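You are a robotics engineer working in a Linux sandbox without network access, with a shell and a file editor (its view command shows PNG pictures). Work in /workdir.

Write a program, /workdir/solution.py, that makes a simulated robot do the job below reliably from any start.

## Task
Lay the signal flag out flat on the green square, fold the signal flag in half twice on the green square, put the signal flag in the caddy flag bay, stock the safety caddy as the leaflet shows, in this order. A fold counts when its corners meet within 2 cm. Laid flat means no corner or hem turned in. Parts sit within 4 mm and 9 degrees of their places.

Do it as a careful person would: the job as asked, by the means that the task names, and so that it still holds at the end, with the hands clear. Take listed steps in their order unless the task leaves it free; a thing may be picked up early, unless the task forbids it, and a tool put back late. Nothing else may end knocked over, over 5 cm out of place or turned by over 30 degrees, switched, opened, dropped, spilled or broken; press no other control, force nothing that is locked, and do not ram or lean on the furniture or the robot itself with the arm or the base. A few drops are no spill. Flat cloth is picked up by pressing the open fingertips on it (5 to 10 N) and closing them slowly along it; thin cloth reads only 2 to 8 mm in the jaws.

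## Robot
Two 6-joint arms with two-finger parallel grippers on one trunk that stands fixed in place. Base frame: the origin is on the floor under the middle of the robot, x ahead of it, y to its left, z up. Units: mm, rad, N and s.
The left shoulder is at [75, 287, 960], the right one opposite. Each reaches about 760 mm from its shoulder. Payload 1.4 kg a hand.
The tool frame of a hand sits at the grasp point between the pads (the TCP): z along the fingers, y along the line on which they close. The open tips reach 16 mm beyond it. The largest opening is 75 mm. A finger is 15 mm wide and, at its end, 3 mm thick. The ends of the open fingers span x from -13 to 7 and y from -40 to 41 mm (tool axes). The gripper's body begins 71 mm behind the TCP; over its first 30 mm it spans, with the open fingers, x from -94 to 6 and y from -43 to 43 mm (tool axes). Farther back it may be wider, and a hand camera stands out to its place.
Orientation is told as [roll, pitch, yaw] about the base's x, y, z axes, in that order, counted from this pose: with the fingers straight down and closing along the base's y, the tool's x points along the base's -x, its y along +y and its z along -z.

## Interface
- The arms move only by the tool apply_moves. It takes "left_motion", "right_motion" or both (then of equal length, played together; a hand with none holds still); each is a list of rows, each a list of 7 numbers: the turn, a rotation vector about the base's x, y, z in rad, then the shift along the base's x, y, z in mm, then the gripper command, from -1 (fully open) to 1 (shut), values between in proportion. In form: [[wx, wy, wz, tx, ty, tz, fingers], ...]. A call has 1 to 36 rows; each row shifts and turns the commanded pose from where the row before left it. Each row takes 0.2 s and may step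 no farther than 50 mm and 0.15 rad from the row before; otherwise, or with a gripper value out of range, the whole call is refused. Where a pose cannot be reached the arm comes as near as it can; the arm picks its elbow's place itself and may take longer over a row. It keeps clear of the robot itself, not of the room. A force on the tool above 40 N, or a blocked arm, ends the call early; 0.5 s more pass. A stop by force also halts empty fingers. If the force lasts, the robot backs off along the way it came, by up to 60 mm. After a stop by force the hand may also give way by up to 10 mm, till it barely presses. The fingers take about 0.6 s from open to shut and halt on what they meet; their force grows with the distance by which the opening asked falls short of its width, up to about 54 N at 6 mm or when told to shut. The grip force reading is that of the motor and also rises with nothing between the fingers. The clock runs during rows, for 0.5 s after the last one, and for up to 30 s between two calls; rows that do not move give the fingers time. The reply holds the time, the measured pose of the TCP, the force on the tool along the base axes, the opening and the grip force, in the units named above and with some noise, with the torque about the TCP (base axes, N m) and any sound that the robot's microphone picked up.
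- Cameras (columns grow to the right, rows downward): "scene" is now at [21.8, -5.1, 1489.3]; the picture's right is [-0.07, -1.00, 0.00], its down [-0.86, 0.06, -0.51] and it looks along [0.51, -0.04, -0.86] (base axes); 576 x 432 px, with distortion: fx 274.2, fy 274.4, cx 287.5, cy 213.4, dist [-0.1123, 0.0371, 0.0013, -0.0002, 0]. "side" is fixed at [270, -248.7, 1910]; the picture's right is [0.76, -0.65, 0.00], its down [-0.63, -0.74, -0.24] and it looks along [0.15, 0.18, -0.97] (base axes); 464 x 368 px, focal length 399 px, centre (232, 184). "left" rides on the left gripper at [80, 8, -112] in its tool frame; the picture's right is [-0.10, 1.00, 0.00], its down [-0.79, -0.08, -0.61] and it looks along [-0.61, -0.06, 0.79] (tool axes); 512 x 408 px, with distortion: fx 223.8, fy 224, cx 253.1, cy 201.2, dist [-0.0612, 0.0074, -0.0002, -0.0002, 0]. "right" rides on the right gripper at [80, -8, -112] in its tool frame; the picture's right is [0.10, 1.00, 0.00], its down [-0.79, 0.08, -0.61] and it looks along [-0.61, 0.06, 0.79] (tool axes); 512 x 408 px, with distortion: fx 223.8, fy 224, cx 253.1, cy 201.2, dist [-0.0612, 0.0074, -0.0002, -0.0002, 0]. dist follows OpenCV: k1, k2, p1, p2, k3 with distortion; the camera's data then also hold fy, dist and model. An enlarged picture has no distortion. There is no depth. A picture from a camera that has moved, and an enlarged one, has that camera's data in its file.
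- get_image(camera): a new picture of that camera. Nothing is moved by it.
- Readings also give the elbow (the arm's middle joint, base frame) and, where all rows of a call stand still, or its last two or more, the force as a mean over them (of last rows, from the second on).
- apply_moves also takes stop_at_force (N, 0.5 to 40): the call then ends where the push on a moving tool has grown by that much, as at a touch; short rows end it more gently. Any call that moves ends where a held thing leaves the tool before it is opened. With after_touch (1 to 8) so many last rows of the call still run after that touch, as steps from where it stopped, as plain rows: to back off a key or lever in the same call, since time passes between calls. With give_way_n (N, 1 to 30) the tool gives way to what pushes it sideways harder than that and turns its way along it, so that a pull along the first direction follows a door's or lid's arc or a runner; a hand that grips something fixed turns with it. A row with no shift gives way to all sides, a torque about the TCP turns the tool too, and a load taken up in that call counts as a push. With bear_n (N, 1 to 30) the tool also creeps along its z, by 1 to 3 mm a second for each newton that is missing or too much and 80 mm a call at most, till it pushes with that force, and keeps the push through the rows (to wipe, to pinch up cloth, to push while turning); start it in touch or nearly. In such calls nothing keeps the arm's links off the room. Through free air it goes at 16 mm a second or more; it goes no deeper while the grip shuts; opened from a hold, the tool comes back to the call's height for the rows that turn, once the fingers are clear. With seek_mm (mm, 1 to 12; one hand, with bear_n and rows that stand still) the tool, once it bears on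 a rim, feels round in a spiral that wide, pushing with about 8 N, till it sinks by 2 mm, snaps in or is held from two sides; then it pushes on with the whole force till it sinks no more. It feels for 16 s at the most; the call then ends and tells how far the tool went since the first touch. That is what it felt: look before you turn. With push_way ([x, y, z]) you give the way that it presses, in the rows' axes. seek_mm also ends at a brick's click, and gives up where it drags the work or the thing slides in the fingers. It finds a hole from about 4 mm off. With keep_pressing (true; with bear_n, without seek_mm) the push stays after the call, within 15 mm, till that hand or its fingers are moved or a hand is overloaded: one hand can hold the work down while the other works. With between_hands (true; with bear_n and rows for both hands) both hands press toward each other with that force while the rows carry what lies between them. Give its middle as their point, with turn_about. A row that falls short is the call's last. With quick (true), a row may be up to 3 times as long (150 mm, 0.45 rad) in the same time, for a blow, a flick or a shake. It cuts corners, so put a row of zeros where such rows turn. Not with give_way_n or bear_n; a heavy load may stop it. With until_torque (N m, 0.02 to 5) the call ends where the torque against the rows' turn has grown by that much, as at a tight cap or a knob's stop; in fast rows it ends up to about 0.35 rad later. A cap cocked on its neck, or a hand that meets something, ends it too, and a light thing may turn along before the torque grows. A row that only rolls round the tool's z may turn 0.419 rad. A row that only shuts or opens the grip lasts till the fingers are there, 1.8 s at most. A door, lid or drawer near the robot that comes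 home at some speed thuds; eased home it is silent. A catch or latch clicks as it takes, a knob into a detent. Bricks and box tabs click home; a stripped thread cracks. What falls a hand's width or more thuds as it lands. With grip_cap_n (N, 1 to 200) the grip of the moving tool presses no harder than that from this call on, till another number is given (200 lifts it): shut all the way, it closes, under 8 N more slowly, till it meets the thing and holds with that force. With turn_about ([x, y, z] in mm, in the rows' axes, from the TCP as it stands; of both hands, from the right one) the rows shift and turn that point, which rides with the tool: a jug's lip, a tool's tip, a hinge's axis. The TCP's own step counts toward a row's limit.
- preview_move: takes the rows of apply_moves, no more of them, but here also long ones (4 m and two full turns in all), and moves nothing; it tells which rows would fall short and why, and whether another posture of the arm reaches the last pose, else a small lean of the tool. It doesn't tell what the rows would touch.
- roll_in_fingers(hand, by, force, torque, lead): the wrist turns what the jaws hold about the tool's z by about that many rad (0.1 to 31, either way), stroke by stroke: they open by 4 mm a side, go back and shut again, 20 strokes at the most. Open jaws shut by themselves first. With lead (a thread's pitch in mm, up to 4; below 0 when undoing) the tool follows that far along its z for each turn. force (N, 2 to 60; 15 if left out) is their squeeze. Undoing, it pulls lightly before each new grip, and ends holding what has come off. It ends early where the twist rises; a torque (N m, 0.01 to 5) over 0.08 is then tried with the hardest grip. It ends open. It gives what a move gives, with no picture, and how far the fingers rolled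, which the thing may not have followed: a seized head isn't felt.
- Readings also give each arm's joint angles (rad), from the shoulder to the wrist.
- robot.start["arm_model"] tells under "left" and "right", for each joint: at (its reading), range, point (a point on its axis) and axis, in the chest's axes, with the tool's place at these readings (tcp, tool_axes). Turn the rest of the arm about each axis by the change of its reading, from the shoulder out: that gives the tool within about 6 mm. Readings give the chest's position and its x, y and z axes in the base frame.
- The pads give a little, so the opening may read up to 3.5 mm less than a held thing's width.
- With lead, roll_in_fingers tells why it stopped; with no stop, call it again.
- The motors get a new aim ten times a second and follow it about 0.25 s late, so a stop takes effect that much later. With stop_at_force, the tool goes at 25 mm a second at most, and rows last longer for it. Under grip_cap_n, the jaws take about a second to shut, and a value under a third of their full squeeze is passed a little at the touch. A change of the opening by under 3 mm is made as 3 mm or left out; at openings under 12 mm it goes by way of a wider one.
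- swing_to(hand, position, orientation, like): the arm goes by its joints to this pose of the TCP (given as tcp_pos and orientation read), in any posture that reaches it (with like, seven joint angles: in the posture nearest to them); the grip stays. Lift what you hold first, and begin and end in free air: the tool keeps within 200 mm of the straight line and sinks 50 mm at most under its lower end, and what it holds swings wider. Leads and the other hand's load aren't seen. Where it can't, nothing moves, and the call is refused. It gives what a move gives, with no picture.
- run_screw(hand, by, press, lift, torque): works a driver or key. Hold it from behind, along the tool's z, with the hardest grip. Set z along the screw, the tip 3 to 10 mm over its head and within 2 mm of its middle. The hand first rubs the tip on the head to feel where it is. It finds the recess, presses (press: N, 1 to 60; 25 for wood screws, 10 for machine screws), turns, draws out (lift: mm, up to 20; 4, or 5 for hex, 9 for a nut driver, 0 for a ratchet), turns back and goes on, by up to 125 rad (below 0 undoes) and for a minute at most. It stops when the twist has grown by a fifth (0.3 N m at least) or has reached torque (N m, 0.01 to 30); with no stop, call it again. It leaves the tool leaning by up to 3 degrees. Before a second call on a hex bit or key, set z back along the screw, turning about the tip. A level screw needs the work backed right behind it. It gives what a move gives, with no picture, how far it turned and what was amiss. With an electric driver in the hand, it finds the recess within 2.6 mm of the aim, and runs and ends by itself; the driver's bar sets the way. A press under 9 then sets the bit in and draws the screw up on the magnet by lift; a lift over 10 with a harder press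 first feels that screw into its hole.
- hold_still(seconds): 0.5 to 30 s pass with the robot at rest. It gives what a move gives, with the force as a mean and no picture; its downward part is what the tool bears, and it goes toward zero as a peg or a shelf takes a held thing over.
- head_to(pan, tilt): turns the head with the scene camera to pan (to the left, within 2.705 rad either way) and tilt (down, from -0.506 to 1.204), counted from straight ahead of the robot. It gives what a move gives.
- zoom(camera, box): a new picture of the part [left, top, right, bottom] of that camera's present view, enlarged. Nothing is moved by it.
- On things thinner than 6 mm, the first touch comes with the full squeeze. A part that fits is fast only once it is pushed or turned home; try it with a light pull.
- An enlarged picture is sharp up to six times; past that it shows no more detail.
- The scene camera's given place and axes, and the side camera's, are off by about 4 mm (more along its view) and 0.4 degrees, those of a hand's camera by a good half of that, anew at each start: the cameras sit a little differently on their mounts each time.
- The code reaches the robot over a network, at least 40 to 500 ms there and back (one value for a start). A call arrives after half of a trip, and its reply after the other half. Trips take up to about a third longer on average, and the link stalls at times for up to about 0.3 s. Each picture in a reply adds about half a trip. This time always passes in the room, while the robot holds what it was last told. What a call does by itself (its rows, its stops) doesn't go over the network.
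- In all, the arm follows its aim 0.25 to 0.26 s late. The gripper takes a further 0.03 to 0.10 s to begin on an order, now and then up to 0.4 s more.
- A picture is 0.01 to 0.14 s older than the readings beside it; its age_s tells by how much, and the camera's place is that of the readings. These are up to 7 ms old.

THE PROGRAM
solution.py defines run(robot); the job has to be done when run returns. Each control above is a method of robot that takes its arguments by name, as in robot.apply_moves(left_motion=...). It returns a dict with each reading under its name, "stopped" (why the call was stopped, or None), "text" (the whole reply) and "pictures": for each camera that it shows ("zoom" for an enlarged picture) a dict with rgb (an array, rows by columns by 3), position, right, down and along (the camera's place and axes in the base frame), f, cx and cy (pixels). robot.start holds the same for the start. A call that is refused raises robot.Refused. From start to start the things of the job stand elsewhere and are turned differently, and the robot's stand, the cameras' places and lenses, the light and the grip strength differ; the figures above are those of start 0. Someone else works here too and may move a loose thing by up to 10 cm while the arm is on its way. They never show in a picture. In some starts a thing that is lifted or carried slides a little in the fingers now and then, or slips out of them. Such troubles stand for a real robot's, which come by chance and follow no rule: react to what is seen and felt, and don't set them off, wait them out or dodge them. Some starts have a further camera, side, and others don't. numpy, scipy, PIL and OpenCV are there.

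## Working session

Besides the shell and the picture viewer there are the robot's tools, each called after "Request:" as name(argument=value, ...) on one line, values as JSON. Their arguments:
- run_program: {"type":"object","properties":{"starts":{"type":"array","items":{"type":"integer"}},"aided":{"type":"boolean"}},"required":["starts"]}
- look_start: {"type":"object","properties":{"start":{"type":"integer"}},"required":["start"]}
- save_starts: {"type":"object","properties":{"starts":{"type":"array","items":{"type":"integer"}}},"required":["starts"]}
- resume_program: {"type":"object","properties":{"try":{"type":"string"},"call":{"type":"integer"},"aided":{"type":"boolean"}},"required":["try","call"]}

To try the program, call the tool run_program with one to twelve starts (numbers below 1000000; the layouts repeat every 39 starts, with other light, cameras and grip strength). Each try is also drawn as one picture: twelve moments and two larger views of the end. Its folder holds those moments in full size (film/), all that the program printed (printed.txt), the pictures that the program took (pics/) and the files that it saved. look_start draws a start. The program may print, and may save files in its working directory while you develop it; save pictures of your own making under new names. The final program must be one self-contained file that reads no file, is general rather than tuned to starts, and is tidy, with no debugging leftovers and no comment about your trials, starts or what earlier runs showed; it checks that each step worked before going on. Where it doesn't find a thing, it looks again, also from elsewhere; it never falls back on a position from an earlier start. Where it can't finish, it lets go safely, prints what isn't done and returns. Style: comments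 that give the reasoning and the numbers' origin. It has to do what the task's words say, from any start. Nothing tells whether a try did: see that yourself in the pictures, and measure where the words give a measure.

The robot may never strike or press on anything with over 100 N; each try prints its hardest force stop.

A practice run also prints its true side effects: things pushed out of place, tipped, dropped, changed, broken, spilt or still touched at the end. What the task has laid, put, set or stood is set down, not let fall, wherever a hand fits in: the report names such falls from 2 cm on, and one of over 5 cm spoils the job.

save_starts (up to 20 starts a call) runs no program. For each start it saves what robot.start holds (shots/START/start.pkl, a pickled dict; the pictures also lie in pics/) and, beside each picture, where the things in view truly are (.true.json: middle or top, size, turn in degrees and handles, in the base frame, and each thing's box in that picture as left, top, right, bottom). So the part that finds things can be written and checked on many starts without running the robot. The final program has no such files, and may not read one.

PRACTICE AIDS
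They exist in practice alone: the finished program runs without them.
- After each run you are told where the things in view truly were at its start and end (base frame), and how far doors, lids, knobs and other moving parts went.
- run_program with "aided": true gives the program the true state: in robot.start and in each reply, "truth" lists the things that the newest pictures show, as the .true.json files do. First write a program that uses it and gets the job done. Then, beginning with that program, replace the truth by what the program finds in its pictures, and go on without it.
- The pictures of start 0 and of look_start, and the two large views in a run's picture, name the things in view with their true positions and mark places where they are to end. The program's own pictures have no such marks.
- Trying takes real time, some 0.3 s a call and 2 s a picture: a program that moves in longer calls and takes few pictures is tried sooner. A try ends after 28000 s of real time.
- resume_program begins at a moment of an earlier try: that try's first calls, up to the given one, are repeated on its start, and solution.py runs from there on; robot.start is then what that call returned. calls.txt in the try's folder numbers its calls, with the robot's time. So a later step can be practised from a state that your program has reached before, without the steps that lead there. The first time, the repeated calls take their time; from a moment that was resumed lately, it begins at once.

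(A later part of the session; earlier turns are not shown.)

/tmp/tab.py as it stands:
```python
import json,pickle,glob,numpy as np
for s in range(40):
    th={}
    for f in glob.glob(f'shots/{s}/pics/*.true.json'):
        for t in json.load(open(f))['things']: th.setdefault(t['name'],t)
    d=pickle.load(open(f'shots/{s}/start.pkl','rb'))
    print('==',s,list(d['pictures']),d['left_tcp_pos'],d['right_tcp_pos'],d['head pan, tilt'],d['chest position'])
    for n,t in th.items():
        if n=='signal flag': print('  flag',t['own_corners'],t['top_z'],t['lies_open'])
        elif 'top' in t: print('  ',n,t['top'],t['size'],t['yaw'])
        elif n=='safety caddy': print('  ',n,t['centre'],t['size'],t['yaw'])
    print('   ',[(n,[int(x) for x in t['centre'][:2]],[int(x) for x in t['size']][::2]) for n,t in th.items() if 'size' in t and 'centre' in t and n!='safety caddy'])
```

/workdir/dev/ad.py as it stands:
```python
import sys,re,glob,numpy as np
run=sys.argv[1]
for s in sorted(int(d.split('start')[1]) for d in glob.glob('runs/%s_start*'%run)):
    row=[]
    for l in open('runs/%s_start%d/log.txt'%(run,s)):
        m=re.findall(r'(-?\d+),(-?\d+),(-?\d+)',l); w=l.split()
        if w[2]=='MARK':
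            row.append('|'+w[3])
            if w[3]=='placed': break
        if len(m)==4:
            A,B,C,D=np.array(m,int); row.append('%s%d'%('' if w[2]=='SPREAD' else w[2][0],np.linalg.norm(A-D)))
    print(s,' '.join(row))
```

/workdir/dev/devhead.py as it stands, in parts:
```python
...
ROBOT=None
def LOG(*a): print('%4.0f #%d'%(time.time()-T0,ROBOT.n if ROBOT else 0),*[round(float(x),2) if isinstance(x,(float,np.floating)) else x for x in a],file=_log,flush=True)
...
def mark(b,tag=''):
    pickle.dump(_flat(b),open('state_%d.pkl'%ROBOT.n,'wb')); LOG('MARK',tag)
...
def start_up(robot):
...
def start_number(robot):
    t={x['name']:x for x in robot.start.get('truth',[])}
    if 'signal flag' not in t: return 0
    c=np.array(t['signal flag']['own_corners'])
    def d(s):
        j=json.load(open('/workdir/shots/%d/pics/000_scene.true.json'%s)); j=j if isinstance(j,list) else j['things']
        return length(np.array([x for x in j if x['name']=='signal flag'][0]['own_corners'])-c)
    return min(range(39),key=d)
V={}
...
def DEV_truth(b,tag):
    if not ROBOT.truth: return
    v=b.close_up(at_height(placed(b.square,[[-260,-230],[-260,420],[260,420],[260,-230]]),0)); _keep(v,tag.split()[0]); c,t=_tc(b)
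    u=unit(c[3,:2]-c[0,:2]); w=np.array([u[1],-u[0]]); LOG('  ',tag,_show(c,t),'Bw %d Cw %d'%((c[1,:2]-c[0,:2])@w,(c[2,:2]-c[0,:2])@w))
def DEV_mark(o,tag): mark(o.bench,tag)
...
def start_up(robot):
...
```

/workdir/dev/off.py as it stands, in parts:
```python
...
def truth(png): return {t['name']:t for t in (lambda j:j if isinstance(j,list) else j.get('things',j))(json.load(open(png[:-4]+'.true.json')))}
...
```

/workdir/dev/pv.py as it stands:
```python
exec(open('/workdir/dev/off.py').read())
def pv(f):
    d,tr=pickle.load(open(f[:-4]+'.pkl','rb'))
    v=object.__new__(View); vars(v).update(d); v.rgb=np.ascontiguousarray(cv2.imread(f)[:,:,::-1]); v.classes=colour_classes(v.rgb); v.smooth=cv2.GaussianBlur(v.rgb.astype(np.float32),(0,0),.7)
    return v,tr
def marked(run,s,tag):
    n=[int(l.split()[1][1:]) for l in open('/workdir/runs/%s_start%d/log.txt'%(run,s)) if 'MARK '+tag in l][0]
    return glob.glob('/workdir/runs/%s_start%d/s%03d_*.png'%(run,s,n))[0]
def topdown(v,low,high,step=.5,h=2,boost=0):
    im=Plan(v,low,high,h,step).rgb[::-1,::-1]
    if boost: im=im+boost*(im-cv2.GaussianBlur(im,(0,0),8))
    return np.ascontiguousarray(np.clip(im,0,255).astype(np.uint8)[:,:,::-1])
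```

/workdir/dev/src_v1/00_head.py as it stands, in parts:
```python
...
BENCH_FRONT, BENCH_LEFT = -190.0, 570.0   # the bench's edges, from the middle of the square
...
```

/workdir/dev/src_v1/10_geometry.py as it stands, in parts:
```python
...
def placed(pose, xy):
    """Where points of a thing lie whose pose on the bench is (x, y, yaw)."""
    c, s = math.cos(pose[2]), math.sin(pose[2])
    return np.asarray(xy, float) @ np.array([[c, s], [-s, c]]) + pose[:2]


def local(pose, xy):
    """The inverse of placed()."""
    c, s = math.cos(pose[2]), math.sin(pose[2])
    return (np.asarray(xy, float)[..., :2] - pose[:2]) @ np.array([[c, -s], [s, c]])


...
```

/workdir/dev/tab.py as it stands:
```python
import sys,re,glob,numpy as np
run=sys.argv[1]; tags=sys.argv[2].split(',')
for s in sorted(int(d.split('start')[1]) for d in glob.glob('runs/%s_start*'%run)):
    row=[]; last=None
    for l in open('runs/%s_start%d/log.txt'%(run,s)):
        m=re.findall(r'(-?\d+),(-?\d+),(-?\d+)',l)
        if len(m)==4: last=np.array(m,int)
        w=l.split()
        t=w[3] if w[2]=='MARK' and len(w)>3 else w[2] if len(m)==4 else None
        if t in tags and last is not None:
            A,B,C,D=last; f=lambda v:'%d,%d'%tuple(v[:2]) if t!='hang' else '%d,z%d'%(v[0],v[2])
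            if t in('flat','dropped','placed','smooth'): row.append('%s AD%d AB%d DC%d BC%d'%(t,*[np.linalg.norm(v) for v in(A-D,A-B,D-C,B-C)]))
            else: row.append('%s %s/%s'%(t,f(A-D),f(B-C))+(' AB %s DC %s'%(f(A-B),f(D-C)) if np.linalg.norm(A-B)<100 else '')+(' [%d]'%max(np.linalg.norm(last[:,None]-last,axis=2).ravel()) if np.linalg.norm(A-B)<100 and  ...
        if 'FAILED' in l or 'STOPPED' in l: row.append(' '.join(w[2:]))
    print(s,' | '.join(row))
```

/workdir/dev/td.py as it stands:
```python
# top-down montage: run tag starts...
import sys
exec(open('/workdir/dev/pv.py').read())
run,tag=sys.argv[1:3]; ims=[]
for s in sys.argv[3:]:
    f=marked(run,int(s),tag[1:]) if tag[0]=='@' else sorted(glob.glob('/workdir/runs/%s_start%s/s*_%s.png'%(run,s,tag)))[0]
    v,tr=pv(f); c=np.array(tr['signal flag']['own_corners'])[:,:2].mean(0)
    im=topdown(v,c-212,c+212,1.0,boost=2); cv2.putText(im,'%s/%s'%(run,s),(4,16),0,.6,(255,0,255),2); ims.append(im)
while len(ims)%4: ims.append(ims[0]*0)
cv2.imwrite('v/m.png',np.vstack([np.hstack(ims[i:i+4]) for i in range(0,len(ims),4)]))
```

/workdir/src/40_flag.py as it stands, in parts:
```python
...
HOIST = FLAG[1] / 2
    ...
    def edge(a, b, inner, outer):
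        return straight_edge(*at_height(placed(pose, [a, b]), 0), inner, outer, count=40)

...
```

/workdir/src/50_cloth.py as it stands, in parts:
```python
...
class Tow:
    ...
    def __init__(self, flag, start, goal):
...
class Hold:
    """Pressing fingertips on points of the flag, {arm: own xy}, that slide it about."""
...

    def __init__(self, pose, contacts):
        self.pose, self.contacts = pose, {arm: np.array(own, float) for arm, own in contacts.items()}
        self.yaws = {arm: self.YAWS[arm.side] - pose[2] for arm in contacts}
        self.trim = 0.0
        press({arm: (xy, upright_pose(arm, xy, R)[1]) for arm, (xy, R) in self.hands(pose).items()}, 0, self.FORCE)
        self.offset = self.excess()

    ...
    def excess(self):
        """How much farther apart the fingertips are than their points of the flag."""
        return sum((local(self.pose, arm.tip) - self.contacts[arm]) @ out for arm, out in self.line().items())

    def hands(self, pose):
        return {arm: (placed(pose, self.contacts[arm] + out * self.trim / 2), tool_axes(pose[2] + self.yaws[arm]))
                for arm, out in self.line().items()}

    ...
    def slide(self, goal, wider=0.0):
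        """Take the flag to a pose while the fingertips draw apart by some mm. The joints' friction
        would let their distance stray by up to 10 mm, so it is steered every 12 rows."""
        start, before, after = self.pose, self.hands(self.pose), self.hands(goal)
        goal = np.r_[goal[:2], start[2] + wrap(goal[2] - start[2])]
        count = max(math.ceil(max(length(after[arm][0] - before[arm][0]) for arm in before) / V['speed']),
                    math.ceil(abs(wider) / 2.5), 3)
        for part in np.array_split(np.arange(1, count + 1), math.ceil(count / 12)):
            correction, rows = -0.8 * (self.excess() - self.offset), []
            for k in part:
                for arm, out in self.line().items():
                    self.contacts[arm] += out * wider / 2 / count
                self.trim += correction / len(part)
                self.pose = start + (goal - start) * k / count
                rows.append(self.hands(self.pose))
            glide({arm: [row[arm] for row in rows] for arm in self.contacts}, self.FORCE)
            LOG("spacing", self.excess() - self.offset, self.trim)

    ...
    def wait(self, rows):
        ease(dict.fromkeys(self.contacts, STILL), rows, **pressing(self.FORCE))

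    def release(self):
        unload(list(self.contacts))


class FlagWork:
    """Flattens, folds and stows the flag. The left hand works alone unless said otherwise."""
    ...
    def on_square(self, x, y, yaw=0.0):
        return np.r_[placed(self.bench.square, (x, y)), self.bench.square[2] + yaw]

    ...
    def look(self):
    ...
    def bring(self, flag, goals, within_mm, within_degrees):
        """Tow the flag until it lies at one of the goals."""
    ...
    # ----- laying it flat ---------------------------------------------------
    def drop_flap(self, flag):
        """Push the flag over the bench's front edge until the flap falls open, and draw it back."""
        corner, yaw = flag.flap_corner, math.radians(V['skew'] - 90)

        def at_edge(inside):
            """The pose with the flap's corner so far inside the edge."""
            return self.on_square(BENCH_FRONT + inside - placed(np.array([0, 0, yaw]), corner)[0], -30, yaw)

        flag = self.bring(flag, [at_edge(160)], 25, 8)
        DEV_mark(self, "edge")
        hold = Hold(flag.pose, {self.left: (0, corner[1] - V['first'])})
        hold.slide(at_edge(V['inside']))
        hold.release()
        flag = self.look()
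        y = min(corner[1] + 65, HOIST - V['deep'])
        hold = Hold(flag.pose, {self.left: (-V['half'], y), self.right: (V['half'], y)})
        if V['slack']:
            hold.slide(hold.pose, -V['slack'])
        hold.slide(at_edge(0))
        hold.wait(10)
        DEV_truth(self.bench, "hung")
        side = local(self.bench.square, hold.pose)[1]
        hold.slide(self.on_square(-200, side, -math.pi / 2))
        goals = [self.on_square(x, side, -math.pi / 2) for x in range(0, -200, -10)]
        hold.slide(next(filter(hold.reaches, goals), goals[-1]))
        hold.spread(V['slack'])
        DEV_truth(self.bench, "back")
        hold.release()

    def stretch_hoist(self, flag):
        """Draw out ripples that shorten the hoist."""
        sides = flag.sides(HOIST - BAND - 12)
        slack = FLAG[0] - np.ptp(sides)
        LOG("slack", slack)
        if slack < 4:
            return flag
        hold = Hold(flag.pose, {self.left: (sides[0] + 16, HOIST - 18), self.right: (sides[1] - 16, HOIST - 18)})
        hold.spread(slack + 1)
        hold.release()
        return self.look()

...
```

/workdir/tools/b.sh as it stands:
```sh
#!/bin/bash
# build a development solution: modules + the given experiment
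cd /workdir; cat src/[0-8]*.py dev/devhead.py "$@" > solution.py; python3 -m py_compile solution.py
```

```bash
cd /workdir && grep -n "def drop_flap" -A34 runs/116_start0/solution.py | cut -c1-170; python3 dev/tab.py 116 dropped | cut -c1-160; python3 dev/tab.py 117 dropped | cut -c1-120; cat dev/e70.py | cut -c1-200; grep -l "e70\|inside" runs/0[5-9]*/solution.py | head
```

```text
1140:    def drop_flap(self, flag, farther):
1141-        """Push the strip over the bench's front edge, where it falls open, and draw the flag back.
1142-        The fingertips stay down meanwhile, so that the flag cannot slide off."""
1143-        arm = self.left
1144-        depth, y = flag.shortfall, local(self.bench.square, flag.pose[:2])[1]
1145-        # The strip falls once the fold stands out by 10 mm more than the strip is deep.
1146-        overhang = depth + 10 + farther
1147-        ready = self.on_square(BENCH_FRONT + HOIST - depth - 30, y, -math.pi / 2)
1148-        tow = Tow(flag, flag.pose, ready, lead=25)
1149-        if abs(tow.contact[0]) > 100:
1150-            flag = self.bring(flag, [ready + (90, 0, 0)], 25, 4)
1151-            tow = Tow(flag, flag.pose, ready, lead=25)
1152-        self.tow(tow)
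1153-        flag = self.look()
1154-        DEV_mark(self, "edge")
1155-        # 120 mm from the hoist, the fingertips lead the flag on its way back.
1156-        start, back = placed(flag.pose, (0, HOIST - 120)), toward(self.bench.square[2])
1157-        fold = local(self.bench.square, placed(flag.pose, (0, depth - HOIST)))[0]
1158-        push = fold - BENCH_FRONT + overhang
1159-        opening = DEV_drop_opening()
1160-        R = arm.level_axes([start], self.bench.square[2] + math.pi / 2)
1161-        press({arm: (start, R)}, opening, 4)
1162-        for a, b in ((0, -push), (-push, depth + overhang + 45 - push)):
1163-            runs = np.linspace(a, b, math.ceil(abs(b - a) / 3.5) + 1)[1:]
1164-            self.glide([start + run * back for run in runs], [R] * len(runs), 4)
1165-            ease({arm: STILL}, 4, **pressing(4))
1166-            DEV_truth(self.bench, "slid")
1167-        unload([arm])
1168-
1169-    def lay_flat(self):
1170-        flag = self.look()
1171-        for farther in (0, 15, 30, 30):
1172-            if not flag.flat:
1173-                flag = self.narrow_flap(flag)
1174-                DEV_mark(self, "strip")
0 STOPPED out of reach | STOPPED out of reach | STOPPED out of reach | STOPPED out of reach | STOPPED out of reach | FAILED the flag was not found
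1 dropped AD302 AB360 DC321 BC189 | STOPPED out of reach | STOPPED out of reach | STOPPED out of reach | STOPPED out of reach
2 FAILED the flag was not found
3 FAILED the flag was not found
4 FAILED the flag was not found
5 FAILED the flag was not found
6 FAILED the flag was not found
7 FAILED the flag was not found
8 dropped AD305 AB300 DC305 BC223 | dropped AD305 AB304 DC305 BC223 | dropped AD306 AB319 DC305 BC224 | dropped AD305 AB325 DC305 BC222 | FAILED the flag would 
9 dropped AD305 AB365 DC344 BC192 | STOPPED out of reach | STOPPED out of reach | STOPPED out of reach | STOPPED out of reach | STOPPED out of reach | STOPPED o
10 dropped AD265 AB375 DC326 BC282 | STOPPED out of reach | STOPPED out of reach | STOPPED out of reach
11 dropped AD303 AB378 DC291 BC243 | STOPPED out of reach | STOPPED out of reach | STOPPED out of reach | STOPPED out of reach
0 dropped AD261 AB257 DC94 BC298
1 dropped AD275 AB255 DC95 BC303
2 dropped AD278 AB351 DC365 BC304
3 dropped AD281 AB342 DC149 BC288
4 dropped AD286 AB367 DC366 BC305
5 dropped AD264 AB360 DC356 BC305
6 dropped AD290 AB341 DC140 BC295
7 dropped AD282 AB234 DC109 BC301
8 dropped AD264 AB272 DC98 BC303
9 dropped AD287 AB354 DC346 BC278
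10 dropped AD291 AB348 DC334 BC305
11 dropped AD265 AB367 DC348 BC304
def run(robot):
    b=restore(robot,'078_start0',295); L,R=b.left,b.right; G=Gp(b); snap_f(b,'start')
    A,B,C,D=corners(b); v=unit(B+C-A-D); u=np.array([-v[1],v[0]])
    for e,out,ins in (((B+C)/2-55*u,v,22),((A+D)/2-55*u,-v,22)):
        edge_pinch(b,L,e,out,ins); mark(b)
        if out is v:
            shift2(b,{L:np.r_[out*10,-38]},step=5); open2(b,(L,),40); shift2(b,{L:[0,0,70]},step=10); snap_f(b,'back')
runs/050_start0/solution.py
runs/051_start0/solution.py
runs/052_start0/solution.py
runs/053_start0/solution.py
runs/054_start0/solution.py
runs/055_start0/solution.py
runs/056_start0/solution.py
runs/057_start0/solution.py
runs/058_start0/solution.py
runs/059_start0/solution.py
```

```bash
cd /workdir && python3 - <<'E'
s=open('src/50_cloth.py').read()
s=s.replace("def __init__(self, pose, contacts):\n        self.pose, self.contacts = pose,","def __init__(self, pose, contacts, opening=0):\n        self.pose, self.contacts = pose,")
s=s.replace("for arm, (xy, R) in self.hands(pose).items()}, 0, self.FORCE)","for arm, (xy, R) in self.hands(pose).items()}, opening, self.FORCE)")
s=s.replace("correction, rows = -0.8 * (self.excess() - self.offset), []","correction, rows = -V['gain'] * (self.excess() - self.offset), []")
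a=s.index('    def drop_flap'); b=s.index('    def stretch_hoist')
s=s[:a]+'''    def drop_flap(self, flag):
        """Push the flag over the bench's front edge until the flap falls open, and draw it back."""
        corner, yaw = flag.flap_corner, math.radians(V['skew'] - 90)

        def at_edge(inside):
            """The pose with the flap's corner so far inside the edge."""
            return self.on_square(BENCH_FRONT + inside - placed(np.array([0, 0, yaw]), corner)[0], -35, yaw)

        flag = self.bring(flag, [at_edge(148)], 25, 8)
        DEV_mark(self, "edge")
        hold = Hold(flag.pose, {self.left: (0, corner[1] - V['first'])})
        hold.slide(at_edge(V['inside']))
        hold.release()
        flag = self.look()
        if V['half']:
            y = min(corner[1] + 75, HOIST - V['deep'])
            hold = Hold(flag.pose, {self.left: (-V['half'], y), self.right: (V['half'], y)})
        else:
            hold = Hold(flag.pose, {self.left: (0, corner[1] + 25)}, V['open'])
        for inside in (66, 54, 42, 30, 15, 0):
            hold.slide(at_edge(inside), -V['slack'] * (inside == 66))
            hold.wait(3)
            DEV_truth(self.bench, "push %d" % inside)
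            if ROBOT.truth['signal flag']['own_corners'][2][2] < 660:
                break
        hold.wait(3)
        DEV_truth(self.bench, "hung")
        side = local(self.bench.square, hold.pose)[1]
        hold.slide(self.on_square(-170, side, -math.pi / 2))
        goals = [self.on_square(x, side, -math.pi / 2) for x in range(0, -170, -10)]
        hold.slide(next(filter(hold.reaches, goals), goals[-1]))
        DEV_truth(self.bench, "back")
        hold.release()

'''+s[b:]
open('src/50_cloth.py','w').write(s)
E
cat > dev/e111.py <<'E'
def run(robot):
    n=start_number(robot); b=start_up(robot); LOG('start',n); mark(b,'ready')
    V.update(half=(0,0,120,120)[n%4],open=(0,75,0,0)[n%4],slack=(0,0,0,8)[n%4],gain=(0,0,0,.8)[n%4],skew=(-14,-20,-17)[n//4],deep=30,speed=3.5,first=38,inside=110)
    LOG('VARIANT',V); w=FlagWork(b)
    try:
        w.drop_flap(w.look()); f=w.look(); mark(b,'dropped')
    except Failed as e: LOG('FAILED',e)
E
tools/b.sh dev/e111.py
```

```text
(no output)
```

Request:
run_program(starts=[0,1,2,3,4,5,6,7,8,9,10,11], aided=true)

```text
start 0: the program ran to its end; ended at 270 s after 129 calls; force stops 0; side effects: none; picture: runs/124_start0/film.png
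truly, at the start (base frame, mm): signal flag middle [485.0, 176.0, 743.0], its own corners [[326.0, 320.0, 740.0], [334.0, 25.0, 740.0], [550.0, 239.0, 741.0], [629.0, 351.0, 740.0]], 74% lying open; green square top [485.0, 215.0, 740.0], turned -90.0 degrees; caddy flag bay top [437.0, -135.0, 744.0], turned -90.0 degrees; signal horn middle [485.0, -342.0, 804.0], turned 43.0 degrees; flashlight middle [572.0, -547.0, 797.0], turned 57.0 degrees; spare plug tube middle [487.0, -420.0, 790.0], turned -137.0 degrees; shear pin tube middle [365.0, -455.0, 775.0], turned -53.0 degrees; large bung middle [425.0, -474.0, 782.0], turned 18.0 degrees; medium bung middle [553.0, -440.0, 776.0], turned -125.0 degrees; small bung middle [420.0, -359.0, 770.0], turned -109.0 degrees; patch tub middle [360.0, -324.0, 778.0], turned -177.0 degrees; safety caddy middle [500.0, -135.0, 760.0], turned -90.0 degrees
truly, at the end (base frame, mm): signal flag middle [426.0, 177.0, 740.0], its own corners [[614.0, 325.0, 740.0], [242.0, 310.0, 715.0], [241.0, 44.0, 710.0], [610.0, 27.0, 740.0]], 94% lying open; green square top [485.0, 215.0, 740.0], turned -90.0 degrees; caddy flag bay top [437.0, -135.0, 744.0], turned -90.0 degrees; signal horn middle [485.0, -342.0, 804.0], turned 43.0 degrees; flashlight middle [572.0, -547.0, 797.0], turned 57.0 degrees; spare plug tube middle [487.0, -420.0, 790.0], turned -137.0 degrees; shear pin tube middle [365.0, -455.0, 775.0], turned -53.0 degrees; large bung middle [425.0, -474.0, 782.0], turned 18.0 degrees; medium bung middle [553.0, -440.0, 776.0], turned -125.0 degrees; small bung middle [420.0, -359.0, 770.0], turned -109.0 degrees; patch tub middle [360.0, -324.0, 778.0], turned -177.0 degrees

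start 1: the program ran to its end; ended at 222 s after 119 calls; force stops 0; side effects: none; picture: runs/124_start1/film.png
truly, at the start (base frame, mm): signal flag middle [489.0, 249.0, 743.0], its own corners [[344.0, 408.0, 740.0], [324.0, 111.0, 740.0], [559.0, 306.0, 741.0], [649.0, 409.0, 740.0]], 73% lying open; green square top [435.0, 265.0, 740.0], turned -90.0 degrees; caddy flag bay top [387.0, -85.0, 744.0], turned -90.0 degrees; signal horn middle [485.0, -509.0, 804.0], turned 178.0 degrees; flashlight middle [275.0, -406.0, 797.0], turned 103.0 degrees; spare plug tube middle [461.0, -387.0, 790.0], turned 80.0 degrees; shear pin tube middle [460.0, -247.0, 775.0], turned -164.0 degrees; large bung middle [327.0, -320.0, 782.0], turned -122.0 degrees; medium bung middle [579.0, -302.0, 776.0], turned 136.0 degrees; small bung middle [466.0, -294.0, 770.0], turned 91.0 degrees; patch tub middle [374.0, -451.0, 778.0], turned 118.0 degrees; safety caddy middle [450.0, -85.0, 760.0], turned -90.0 degrees
truly, at the end (base frame, mm): signal flag middle [423.0, 236.0, 741.0], its own corners [[618.0, 377.0, 740.0], [244.0, 397.0, 740.0], [226.0, 93.0, 740.0], [606.0, 76.0, 740.0]], 100% lying open; green square top [435.0, 265.0, 740.0], turned -90.0 degrees; caddy flag bay top [387.0, -85.0, 744.0], turned -90.0 degrees; signal horn middle [485.0, -509.0, 804.0], turned 178.0 degrees; flashlight middle [275.0, -406.0, 797.0], turned 103.0 degrees; spare plug tube middle [461.0, -387.0, 790.0], turned 80.0 degrees; shear pin tube middle [460.0, -247.0, 775.0], turned -164.0 degrees; large bung middle [327.0, -320.0, 782.0], turned -122.0 degrees; medium bung middle [579.0, -302.0, 776.0], turned 136.0 degrees; small bung middle [466.0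, -294.0, 770.0], turned 91.0 degrees; patch tub middle [374.0, -451.0, 778.0], turned 118.0 degrees

start 2: the program ran to its end; ended at 259 s after 126 calls; force stops 0; side effects: none; picture: runs/124_start2/film.png
truly, at the start (base frame, mm): signal flag middle [428.0, 57.0, 743.0], its own corners [[264.0, 194.0, 740.0], [284.0, -101.0, 740.0], [491.0, 122.0, 741.0], [566.0, 237.0, 740.0]], 74% lying open; green square top [385.0, 65.0, 740.0], turned -90.0 degrees; caddy flag bay top [337.0, -285.0, 744.0], turned -90.0 degrees; signal horn middle [250.0, -458.0, 804.0], turned -14.0 degrees; flashlight middle [541.0, -605.0, 797.0], turned -105.0 degrees; spare plug tube middle [340.0, -595.0, 790.0], turned -40.0 degrees; shear pin tube middle [330.0, -531.0, 775.0], turned -87.0 degrees; large bung middle [409.0, -502.0, 782.0], turned 150.0 degrees; medium bung middle [264.0, -550.0, 776.0], turned -42.0 degrees; small bung middle [307.0, -648.0, 770.0], turned -138.0 degrees; patch tub middle [590.0, -459.0, 778.0], turned -33.0 degrees; safety caddy middle [400.0, -285.0, 760.0], turned -90.0 degrees
truly, at the end (base frame, mm): signal flag middle [379.0, 24.0, 740.0], its own corners [[563.0, 180.0, 740.0], [186.0, 170.0, 740.0], [196.0, -134.0, 740.0], [573.0, -118.0, 740.0]], 100% lying open; green square top [385.0, 65.0, 740.0], turned -90.0 degrees; caddy flag bay top [337.0, -285.0, 744.0], turned -90.0 degrees; signal horn middle [250.0, -458.0, 804.0], turned -14.0 degrees; flashlight middle [541.0, -605.0, 797.0], turned -105.0 degrees; spare plug tube middle [340.0, -595.0, 790.0], turned -40.0 degrees; shear pin tube middle [330.0, -531.0, 775.0], turned -87.0 degrees; large bung middle [409.0, -502.0, 782.0],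 turned 150.0 degrees; medium bung middle [264.0, -550.0, 776.0], turned -42.0 degrees; small bung middle [307.0, -648.0, 770.0], turned -138.0 degrees; patch tub middle [590.0, -459.0, 778.0], turned -33.0 degrees

start 3: the program ran to its end; ended at 259 s after 124 calls; force stops 0; side effects: none; picture: runs/124_start3/film.png
truly, at the start (base frame, mm): signal flag middle [406.0, 226.0, 743.0], its own corners [[251.0, 374.0, 740.0], [252.0, 78.0, 740.0], [474.0, 287.0, 741.0], [555.0, 397.0, 740.0]], 74% lying open; green square top [385.0, 165.0, 740.0], turned -90.0 degrees; caddy flag bay top [337.0, -185.0, 744.0], turned -90.0 degrees; signal horn middle [493.0, -414.0, 804.0], turned 88.0 degrees; flashlight middle [448.0, -586.0, 797.0], turned -145.0 degrees; spare plug tube middle [548.0, -353.0, 790.0], turned 94.0 degrees; shear pin tube middle [284.0, -476.0, 775.0], turned -75.0 degrees; large bung middle [541.0, -500.0, 782.0], turned 78.0 degrees; medium bung middle [476.0, -497.0, 776.0], turned 87.0 degrees; small bung middle [401.0, -454.0, 770.0], turned -171.0 degrees; patch tub middle [411.0, -380.0, 778.0], turned 134.0 degrees; safety caddy middle [400.0, -185.0, 760.0], turned -90.0 degrees
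truly, at the end (base frame, mm): signal flag middle [381.0, 129.0, 741.0], its own corners [[569.0, 279.0, 740.0], [196.0, 285.0, 740.0], [189.0, -20.0, 740.0], [569.0, -24.0, 740.0]], 100% lying open; green square top [385.0, 165.0, 740.0], turned -90.0 degrees; caddy flag bay top [337.0, -185.0, 744.0], turned -90.0 degrees; signal horn middle [493.0, -414.0, 804.0], turned 88.0 degrees; flashlight middle [448.0, -586.0, 797.0], turned -145.0 degrees; spare plug tube middle [548.0, -353.0, 790.0], turned 94.0 degrees; shear pin tube middle [284.0, -476.0, 775.0], turned -75.0 degrees; large bung middle [541.0, -500.0, 782.0], turned 78.0 degrees; medium bung middle [476.0, -497.0, 776.0], turned 87.0 degrees; small bung middle [401.0, -454.0, 770.0], turned -171.0 degrees; patch tub middle [411.0, -380.0, 778.0], turned 134.0 degrees

start 4: the program ran to its end; ended at 234 s after 123 calls; force stops 0; side effects: none; picture: runs/124_start4/film.png
truly, at the start (base frame, mm): signal flag middle [405.0, 248.0, 743.0], its own corners [[246.0, 393.0, 740.0], [254.0, 97.0, 740.0], [471.0, 311.0, 741.0], [550.0, 422.0, 740.0]], 74% lying open; green square top [385.0, 215.0, 740.0], turned -90.0 degrees; caddy flag bay top [337.0, -135.0, 744.0], turned -90.0 degrees; signal horn middle [478.0, -419.0, 804.0], turned -173.0 degrees; flashlight middle [479.0, -318.0, 797.0], turned -49.0 degrees; spare plug tube middle [236.0, -500.0, 790.0], turned 112.0 degrees; shear pin tube middle [384.0, -419.0, 775.0], turned 0.0 degrees; large bung middle [574.0, -480.0, 782.0], turned -177.0 degrees; medium bung middle [289.0, -308.0, 776.0], turned 157.0 degrees; small bung middle [307.0, -451.0, 770.0], turned -119.0 degrees; patch tub middle [355.0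, -307.0, 778.0], turned 51.0 degrees; safety caddy middle [400.0, -135.0, 760.0], turned -90.0 degrees
truly, at the end (base frame, mm): signal flag middle [383.0, 175.0, 741.0], its own corners [[573.0, 321.0, 740.0], [193.0, 315.0, 740.0], [189.0, 37.0, 740.0], [567.0, 35.0, 740.0]], 97% lying open; green square top [385.0, 215.0, 740.0], turned -90.0 degrees; caddy flag bay top [337.0, -135.0, 744.0], turned -90.0 degrees; signal horn middle [478.0, -419.0, 804.0], turned -173.0 degrees; flashlight middle [479.0, -318.0, 797.0], turned -49.0 degrees; spare plug tube middle [236.0, -500.0, 790.0], turned 112.0 degrees; shear pin tube middle [384.0, -419.0, 775.0], turned 0.0 degrees; large bung middle [574.0, -480.0, 782.0], turned -177.0 degrees; medium bung middle [289.0, -308.0, 776.0], turned 157.0 degrees; small bung middle [307.0, -451.0, 770.0], turned -119.0 degrees; patch tub middle [355.0, -307.0, 778.0], turned 51.0 degrees

start 5: the program ran to its end; ended at 244 s after 120 calls; force stops 0; side effects: none; picture: runs/124_start5/film.png
truly, at the start (base frame, mm): signal flag middle [524.0, 188.0, 743.0], its own corners [[407.0, 367.0, 740.0], [340.0, 80.0, 740.0], [604.0, 232.0, 741.0], [708.0, 321.0, 740.0]], 74% lying open; green square top [485.0, 165.0, 740.0], turned -90.0 degrees; caddy flag bay top [437.0, -185.0, 744.0], turned -90.0 degrees; signal horn middle [344.0, -497.0, 804.0], turned -89.0 degrees; flashlight middle [675.0, -384.0, 797.0], turned -139.0 degrees; spare plug tube middle [553.0, -406.0, 790.0], turned -67.0 degrees; shear pin tube middle [603.0, -505.0, 775.0], turned 167.0 degrees; large bung middle [472.0, -405.0, 782.0], turned -118.0 degrees; medium bung middle [529.0, -502.0, 776.0], turned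 10.0 degrees; small bung middle [347.0, -372.0, 770.0], turned 57.0 degrees; patch tub middle [699.0, -532.0, 778.0], turned 63.0 degrees; safety caddy middle [500.0, -185.0, 760.0], turned -90.0 degrees
truly, at the end (base frame, mm): signal flag middle [475.0, 145.0, 742.0], its own corners [[677.0, 265.0, 740.0], [308.0, 303.0, 740.0], [262.0, 39.0, 740.0], [634.0, -23.0, 740.0]], 96% lying open; green square top [485.0, 165.0, 740.0], turned -90.0 degrees; caddy flag bay top [437.0, -185.0, 744.0], turned -90.0 degrees; signal horn middle [344.0, -497.0, 804.0], turned -89.0 degrees; flashlight middle [675.0, -384.0, 797.0], turned -139.0 degrees; spare plug tube middle [553.0, -406.0, 790.0], turned -67.0 degrees; shear pin tube middle [603.0, -505.0, 775.0], turned 167.0 degrees; large bung middle [472.0, -405.0, 782.0], turned -118.0 degrees; medium bung middle [529.0, -502.0, 776.0], turned 10.0 degrees; small bung middle [347.0, -372.0, 770.0], turned 57.0 degrees; patch tub middle [699.0, -532.0, 778.0], turned 63.0 degrees

start 6: the program ran to its end; ended at 245 s after 126 calls; force stops 0; side effects: none; picture: runs/124_start6/film.png
truly, at the start (base frame, mm): signal flag middle [449.0, 106.0, 743.0], its own corners [[302.0, 263.0, 740.0], [287.0, -33.0, 740.0], [520.0, 163.0, 741.0], [607.0, 268.0, 740.0]], 74% lying open; green square top [435.0, 115.0, 740.0], turned -90.0 degrees; caddy flag bay top [387.0, -235.0, 744.0], turned -90.0 degrees; signal horn middle [546.0, -601.0, 804.0], turned 3.0 degrees; flashlight middle [245.0, -379.0, 797.0], turned -29.0 degrees; spare plug tube middle [536.0, -460.0, 790.0], turned -33.0 degrees; shear pin tube middle [303.0, -458.0, 775.0], turned -100.0 degrees; large bung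 middle [566.0, -530.0, 782.0], turned 43.0 degrees; medium bung middle [330.0, -405.0, 776.0], turned -78.0 degrees; small bung middle [456.0, -439.0, 770.0], turned 122.0 degrees; patch tub middle [369.0, -501.0, 778.0], turned 18.0 degrees; safety caddy middle [450.0, -235.0, 760.0], turned -90.0 degrees
truly, at the end (base frame, mm): signal flag middle [434.0, 74.0, 741.0], its own corners [[615.0, 232.0, 740.0], [242.0, 222.0, 740.0], [248.0, -83.0, 741.0], [624.0, -62.0, 740.0]], 100% lying open; green square top [435.0, 115.0, 740.0], turned -90.0 degrees; caddy flag bay top [387.0, -235.0, 744.0], turned -90.0 degrees; signal horn middle [546.0, -601.0, 804.0], turned 3.0 degrees; flashlight middle [245.0, -379.0, 797.0], turned -29.0 degrees; spare plug tube middle [536.0, -460.0, 790.0], turned -33.0 degrees; shear pin tube middle [303.0, -458.0, 775.0], turned -100.0 degrees; large bung middle [566.0, -530.0, 782.0], turned 43.0 degrees; medium bung middle [330.0, -405.0, 776.0], turned -78.0 degrees; small bung middle [456.0, -439.0, 770.0], turned 122.0 degrees; patch tub middle [369.0, -501.0, 778.0], turned 18.0 degrees

start 7: the program ran to its end; ended at 260 s after 126 calls; force stops 0; side effects: none; picture: runs/124_start7/film.png
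truly, at the start (base frame, mm): signal flag middle [488.0, 92.0, 743.0], its own corners [[359.0, 263.0, 740.0], [312.0, -29.0, 740.0], [565.0, 141.0, 741.0], [663.0, 236.0, 740.0]], 73% lying open; green square top [485.0, 65.0, 740.0], turned -90.0 degrees; caddy flag bay top [437.0, -285.0, 744.0], turned -90.0 degrees; signal horn middle [487.0, -545.0, 804.0], turned 176.0 degrees; flashlight middle [694.0, -443.0, 797.0], turned -169.0 degrees; spare plug tube middle [342.0, -532.0, 790.0], turned 60.0 degrees; shear pin tube middle [525.0, -719.0, 775.0], turned 115.0 degrees; large bung middle [433.0, -471.0, 782.0], turned -46.0 degrees; medium bung middle [572.0, -475.0, 776.0], turned -57.0 degrees; small bung middle [466.0, -609.0, 770.0], turned 148.0 degrees; patch tub middle [586.0, -557.0, 778.0], turned 58.0 degrees
truly, at the end (base frame, mm): signal flag middle [491.0, 27.0, 741.0], its own corners [[673.0, 171.0, 740.0], [302.0, 174.0, 740.0], [305.0, -129.0, 740.0], [678.0, -111.0, 740.0]], 99% lying open; green square top [485.0, 65.0, 740.0], turned -90.0 degrees; caddy flag bay top [437.0, -285.0, 744.0], turned -90.0 degrees; signal horn middle [487.0, -545.0, 804.0], turned 176.0 degrees; flashlight middle [694.0, -443.0, 797.0], turned -169.0 degrees; spare plug tube middle [342.0, -532.0, 790.0], turned 60.0 degrees; shear pin tube middle [525.0, -719.0, 775.0], turned 115.0 degrees; large bung middle [433.0, -471.0, 782.0], turned -46.0 degrees; medium bung middle [572.0, -475.0, 776.0], turned -57.0 degrees; small bung middle [466.0, -609.0, 770.0], turned 148.0 degrees; patch tub middle [586.0, -557.0, 778.0], turned 58.0 degrees

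start 8: the program ran to its end; ended at 230 s after 123 calls; force stops 0; side effects: none; picture: runs/124_start8/film.png
truly, at the start (base frame, mm): signal flag middle [432.0, 244.0, 743.0], its own corners [[259.0, 370.0, 740.0], [298.0, 78.0, 740.0], [492.0, 313.0, 741.0], [557.0, 432.0, 740.0]], 74% lying open; green square top [435.0, 265.0, 740.0], turned -90.0 degrees; caddy flag bay top [387.0, -85.0, 744.0], turned -90.0 degrees; signal horn middle [760.0, -279.0, 804.0], turned 140.0 degrees; flashlight middle [442.0, -398.0, 797.0], turned 173.0 degrees; spare plug tube middle [348.0, -430.0, 790.0], turned -127.0 degrees; shear pin tube middle [545.0, -348.0, 775.0], turned 41.0 degrees; large bung middle [366.0, -329.0, 782.0], turned 138.0 degrees; medium bung middle [458.0, -341.0, 776.0], turned -82.0 degrees; small bung middle [294.0, -288.0, 770.0], turned 55.0 degrees; patch tub middle [295.0, -370.0, 778.0], turned 179.0 degrees; safety caddy middle [450.0, -85.0, 760.0], turned -90.0 degrees
truly, at the end (base frame, mm): signal flag middle [435.0, 223.0, 741.0], its own corners [[624.0, 373.0, 740.0], [245.0, 371.0, 740.0], [249.0, 68.0, 741.0], [626.0, 84.0, 746.0]], 100% lying open; green square top [435.0, 265.0, 740.0], turned -90.0 degrees; caddy flag bay top [387.0, -85.0, 744.0], turned -90.0 degrees; signal horn middle [760.0, -279.0, 804.0], turned 140.0 degrees; flashlight middle [442.0, -398.0, 797.0], turned 173.0 degrees; spare plug tube middle [348.0, -430.0, 790.0], turned -127.0 degrees; shear pin tube middle [545.0, -348.0, 775.0], turned 41.0 degrees; large bung middle [366.0, -329.0, 782.0], turned 138.0 degrees; medium bung middle [458.0, -341.0, 776.0], turned -82.0 degrees; small bung middle [294.0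, -288.0, 770.0], turned 55.0 degrees; patch tub middle [295.0, -370.0, 778.0], turned 179.0 degrees

start 9: the program ran to its end; ended at 219 s after 119 calls; force stops 0; side effects: none; picture: runs/124_start9/film.png
truly, at the start (base frame, mm): signal flag middle [480.0, 224.0, 743.0], its own corners [[330.0, 377.0, 740.0], [321.0, 81.0, 740.0], [550.0, 282.0, 741.0], [635.0, 389.0, 740.0]], 74% lying open; green square top [435.0, 215.0, 740.0], turned -90.0 degrees; caddy flag bay top [387.0, -135.0, 744.0], turned -90.0 degrees; signal horn middle [344.0, -391.0, 804.0], turned 115.0 degrees; flashlight middle [591.0, -375.0, 797.0], turned -27.0 degrees; spare plug tube middle [465.0, -376.0, 790.0], turned -173.0 degrees; shear pin tube middle [260.0, -338.0, 775.0], turned 173.0 degrees; large bung middle [388.0, -304.0, 782.0], turned -103.0 degrees; medium bung middle [588.0, -483.0, 776.0], turned -137.0 degrees; small bung middle [331.0, -307.0, 770.0], turned 122.0 degrees; patch tub middle [486.0, -307.0, 778.0], turned 159.0 degrees; safety caddy middle [450.0, -135.0, 760.0], turned -90.0 degrees
truly, at the end (base frame, mm): signal flag middle [424.0, 184.0, 741.0], its own corners [[623.0, 317.0, 740.0], [250.0, 352.0, 740.0], [222.0, 48.0, 741.0], [600.0, 23.0, 740.0]], 100% lying open; green square top [435.0, 215.0, 740.0], turned -90.0 degrees; caddy flag bay top [387.0, -135.0, 744.0], turned -90.0 degrees; signal horn middle [344.0, -391.0, 804.0], turned 115.0 degrees; flashlight middle [591.0, -375.0, 797.0], turned -27.0 degrees; spare plug tube middle [465.0, -376.0, 790.0], turned -173.0 degrees; shear pin tube middle [260.0, -338.0, 775.0], turned 173.0 degrees; large bung middle [388.0, -304.0, 782.0],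 turned -103.0 degrees; medium bung middle [588.0, -483.0, 776.0], turned -137.0 degrees; small bung middle [331.0, -307.0, 770.0], turned 122.0 degrees; patch tub middle [486.0, -307.0, 778.0], turned 159.0 degrees

start 10: the program ran to its end; ended at 260 s after 123 calls; force stops 0; side effects: none; picture: runs/124_start10/film.png
truly, at the start (base frame, mm): signal flag middle [473.0, 227.0, 743.0], its own corners [[319.0, 375.0, 740.0], [318.0, 80.0, 740.0], [541.0, 288.0, 741.0], [624.0, 396.0, 740.0]], 73% lying open; green square top [435.0, 165.0, 740.0], turned -90.0 degrees; caddy flag bay top [387.0, -185.0, 744.0], turned -90.0 degrees; signal horn middle [525.0, -440.0, 804.0], turned 0.0 degrees; flashlight middle [356.0, -448.0, 797.0], turned 126.0 degrees; spare plug tube middle [431.0, -448.0, 790.0], turned 119.0 degrees; shear pin tube middle [318.0, -338.0, 775.0], turned -179.0 degrees; large bung middle [446.0, -568.0, 782.0], turned -8.0 degrees; medium bung middle [274.0, -394.0, 776.0], turned -152.0 degrees; small bung middle [475.0, -355.0, 770.0], turned -168.0 degrees; patch tub middle [551.0, -362.0, 778.0], turned 156.0 degrees; safety caddy middle [450.0, -185.0, 760.0], turned -90.0 degrees
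truly, at the end (base frame, mm): signal flag middle [429.0, 124.0, 741.0], its own corners [[608.0, 282.0, 740.0], [236.0, 267.0, 740.0], [247.0, -37.0, 740.0], [625.0, -12.0, 740.0]], 100% lying open; green square top [435.0, 165.0, 740.0], turned -90.0 degrees; caddy flag bay top [387.0, -185.0, 744.0], turned -90.0 degrees; signal horn middle [525.0, -440.0, 804.0], turned 0.0 degrees; flashlight middle [356.0, -448.0, 797.0], turned 126.0 degrees; spare plug tube middle [431.0, -448.0, 790.0], turned 119.0 degrees; shear pin tube middle [318.0, -338.0, 775.0], turned -179.0 degrees; large bung middle [446.0, -568.0, 782.0], turned -8.0 degrees; medium bung middle [274.0, -394.0, 776.0], turned -152.0 degrees; small bung middle [475.0, -355.0, 770.0], turned -168.0 degrees; patch tub middle [551.0, -362.0, 778.0], turned 156.0 degrees

start 11: the program ran to its end; ended at 234 s after 123 calls; force stops 0; side effects: none; picture: runs/124_start11/film.png
truly, at the start (base frame, mm): signal flag middle [449.0, 167.0, 743.0], its own corners [[329.0, 345.0, 740.0], [266.0, 57.0, 740.0], [529.0, 211.0, 741.0], [631.0, 302.0, 740.0]], 74% lying open; green square top [385.0, 165.0, 740.0], turned -90.0 degrees; caddy flag bay top [337.0, -185.0, 744.0], turned -90.0 degrees; signal horn middle [652.0, -438.0, 804.0], turned -76.0 degrees; flashlight middle [303.0, -545.0, 797.0], turned 157.0 degrees; spare plug tube middle [480.0, -347.0, 790.0], turned -63.0 degrees; shear pin tube middle [485.0, -452.0, 775.0], turned 175.0 degrees; large bung middle [409.0, -369.0, 782.0], turned -14.0 degrees; medium bung middle [535.0, -413.0, 776.0], turned -122.0 degrees; small bung middle [323.0, -487.0, 770.0], turned 9.0 degrees; patch tub middle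 [228.0, -357.0, 778.0], turned -52.0 degrees; safety caddy middle [400.0, -185.0, 760.0], turned -90.0 degrees
truly, at the end (base frame, mm): signal flag middle [379.0, 125.0, 740.0], its own corners [[565.0, 280.0, 740.0], [188.0, 274.0, 740.0], [192.0, -31.0, 740.0], [569.0, -20.0, 740.0]], 100% lying open; green square top [385.0, 165.0, 740.0], turned -90.0 degrees; caddy flag bay top [337.0, -185.0, 744.0], turned -90.0 degrees; signal horn middle [652.0, -438.0, 804.0], turned -76.0 degrees; flashlight middle [303.0, -545.0, 797.0], turned 157.0 degrees; spare plug tube middle [480.0, -347.0, 790.0], turned -63.0 degrees; shear pin tube middle [485.0, -452.0, 775.0], turned 175.0 degrees; large bung middle [409.0, -369.0, 782.0], turned -14.0 degrees; medium bung middle [535.0, -413.0, 776.0], turned -122.0 degrees; small bung middle [323.0, -487.0, 770.0], turned 9.0 degrees; patch tub middle [228.0, -357.0, 778.0], turned -52.0 degrees
```

```bash
cd /workdir; python3 dev/tab.py 124 dropped; python3 dev/ad.py 124; for s in 0 1 2 3 4 5 6 7 8 9 10 11; do echo $s $(grep -h "push" runs/124_start$s/log.txt | awk '{split($7,c,","); printf "%s:z%s ",$4,c[3]}'); done; python3 dev/td.py 124 @dropped 0 1 2 3 4 5 6 7 8 9 10 11
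```

```text
0 dropped AD298 AB372 DC370 BC266
1 dropped AD301 AB374 DC380 BC304
2 dropped AD298 AB377 DC377 BC304
3 dropped AD303 AB374 DC380 BC305
4 dropped AD286 AB380 DC378 BC278
5 dropped AD291 AB371 DC376 BC267
6 dropped AD294 AB373 DC376 BC305
7 dropped AD282 AB371 DC373 BC303
8 dropped AD289 AB379 DC377 BC303
9 dropped AD294 AB374 DC378 BC305
10 dropped AD294 AB372 DC378 BC304
11 dropped AD300 AB377 DC377 BC305
0 |ready 303 304 305 305 |edge 299 p296 p295 h294 b298 298 |dropped
1 |ready 305 304 305 |edge 305 p300 p299 h299 b302 301 |dropped
2 |ready 305 305 305 |edge 304 p304 p303 p305 h304 b293 298 |dropped
3 |ready 304 305 305 |edge 305 p302 p301 h301 b296 303 |dropped
4 |ready 305 304 301 |edge 293 p275 p282 p284 h284 b286 286 |dropped
5 |ready 304 305 305 |edge 295 p291 p292 h292 b291 291 |dropped
6 |ready 305 304 302 |edge 296 p295 p295 p294 h293 b287 294 |dropped
7 |ready 305 305 305 |edge 299 p282 p282 p283 h283 b272 282 |dropped
8 |ready 304 305 304 |edge 298 p289 p289 p289 h289 b289 289 |dropped
9 |ready 305 304 304 |edge 302 p292 p295 h295 b299 294 |dropped
10 |ready 305 303 305 |edge 301 p300 p301 h301 b284 294 |dropped
11 |ready 305 305 304 |edge 302 p296 p295 h295 b293 300 |dropped
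0 66:z1 54:z-225
1 66:z11 54:z-232
2 66:z1 54:z22 42:z-227
3 66:z33 54:z-229
4 66:z14 54:z19 42:z-236
5 66:z13 54:z-230
6 66:z2 54:z2 42:z-234
7 66:z1 54:z1 42:z-229
8 66:z1 54:z12 42:z-231
9 66:z4 54:z-230
10 66:z1 54:z-228
11 66:z1 54:z-228
```

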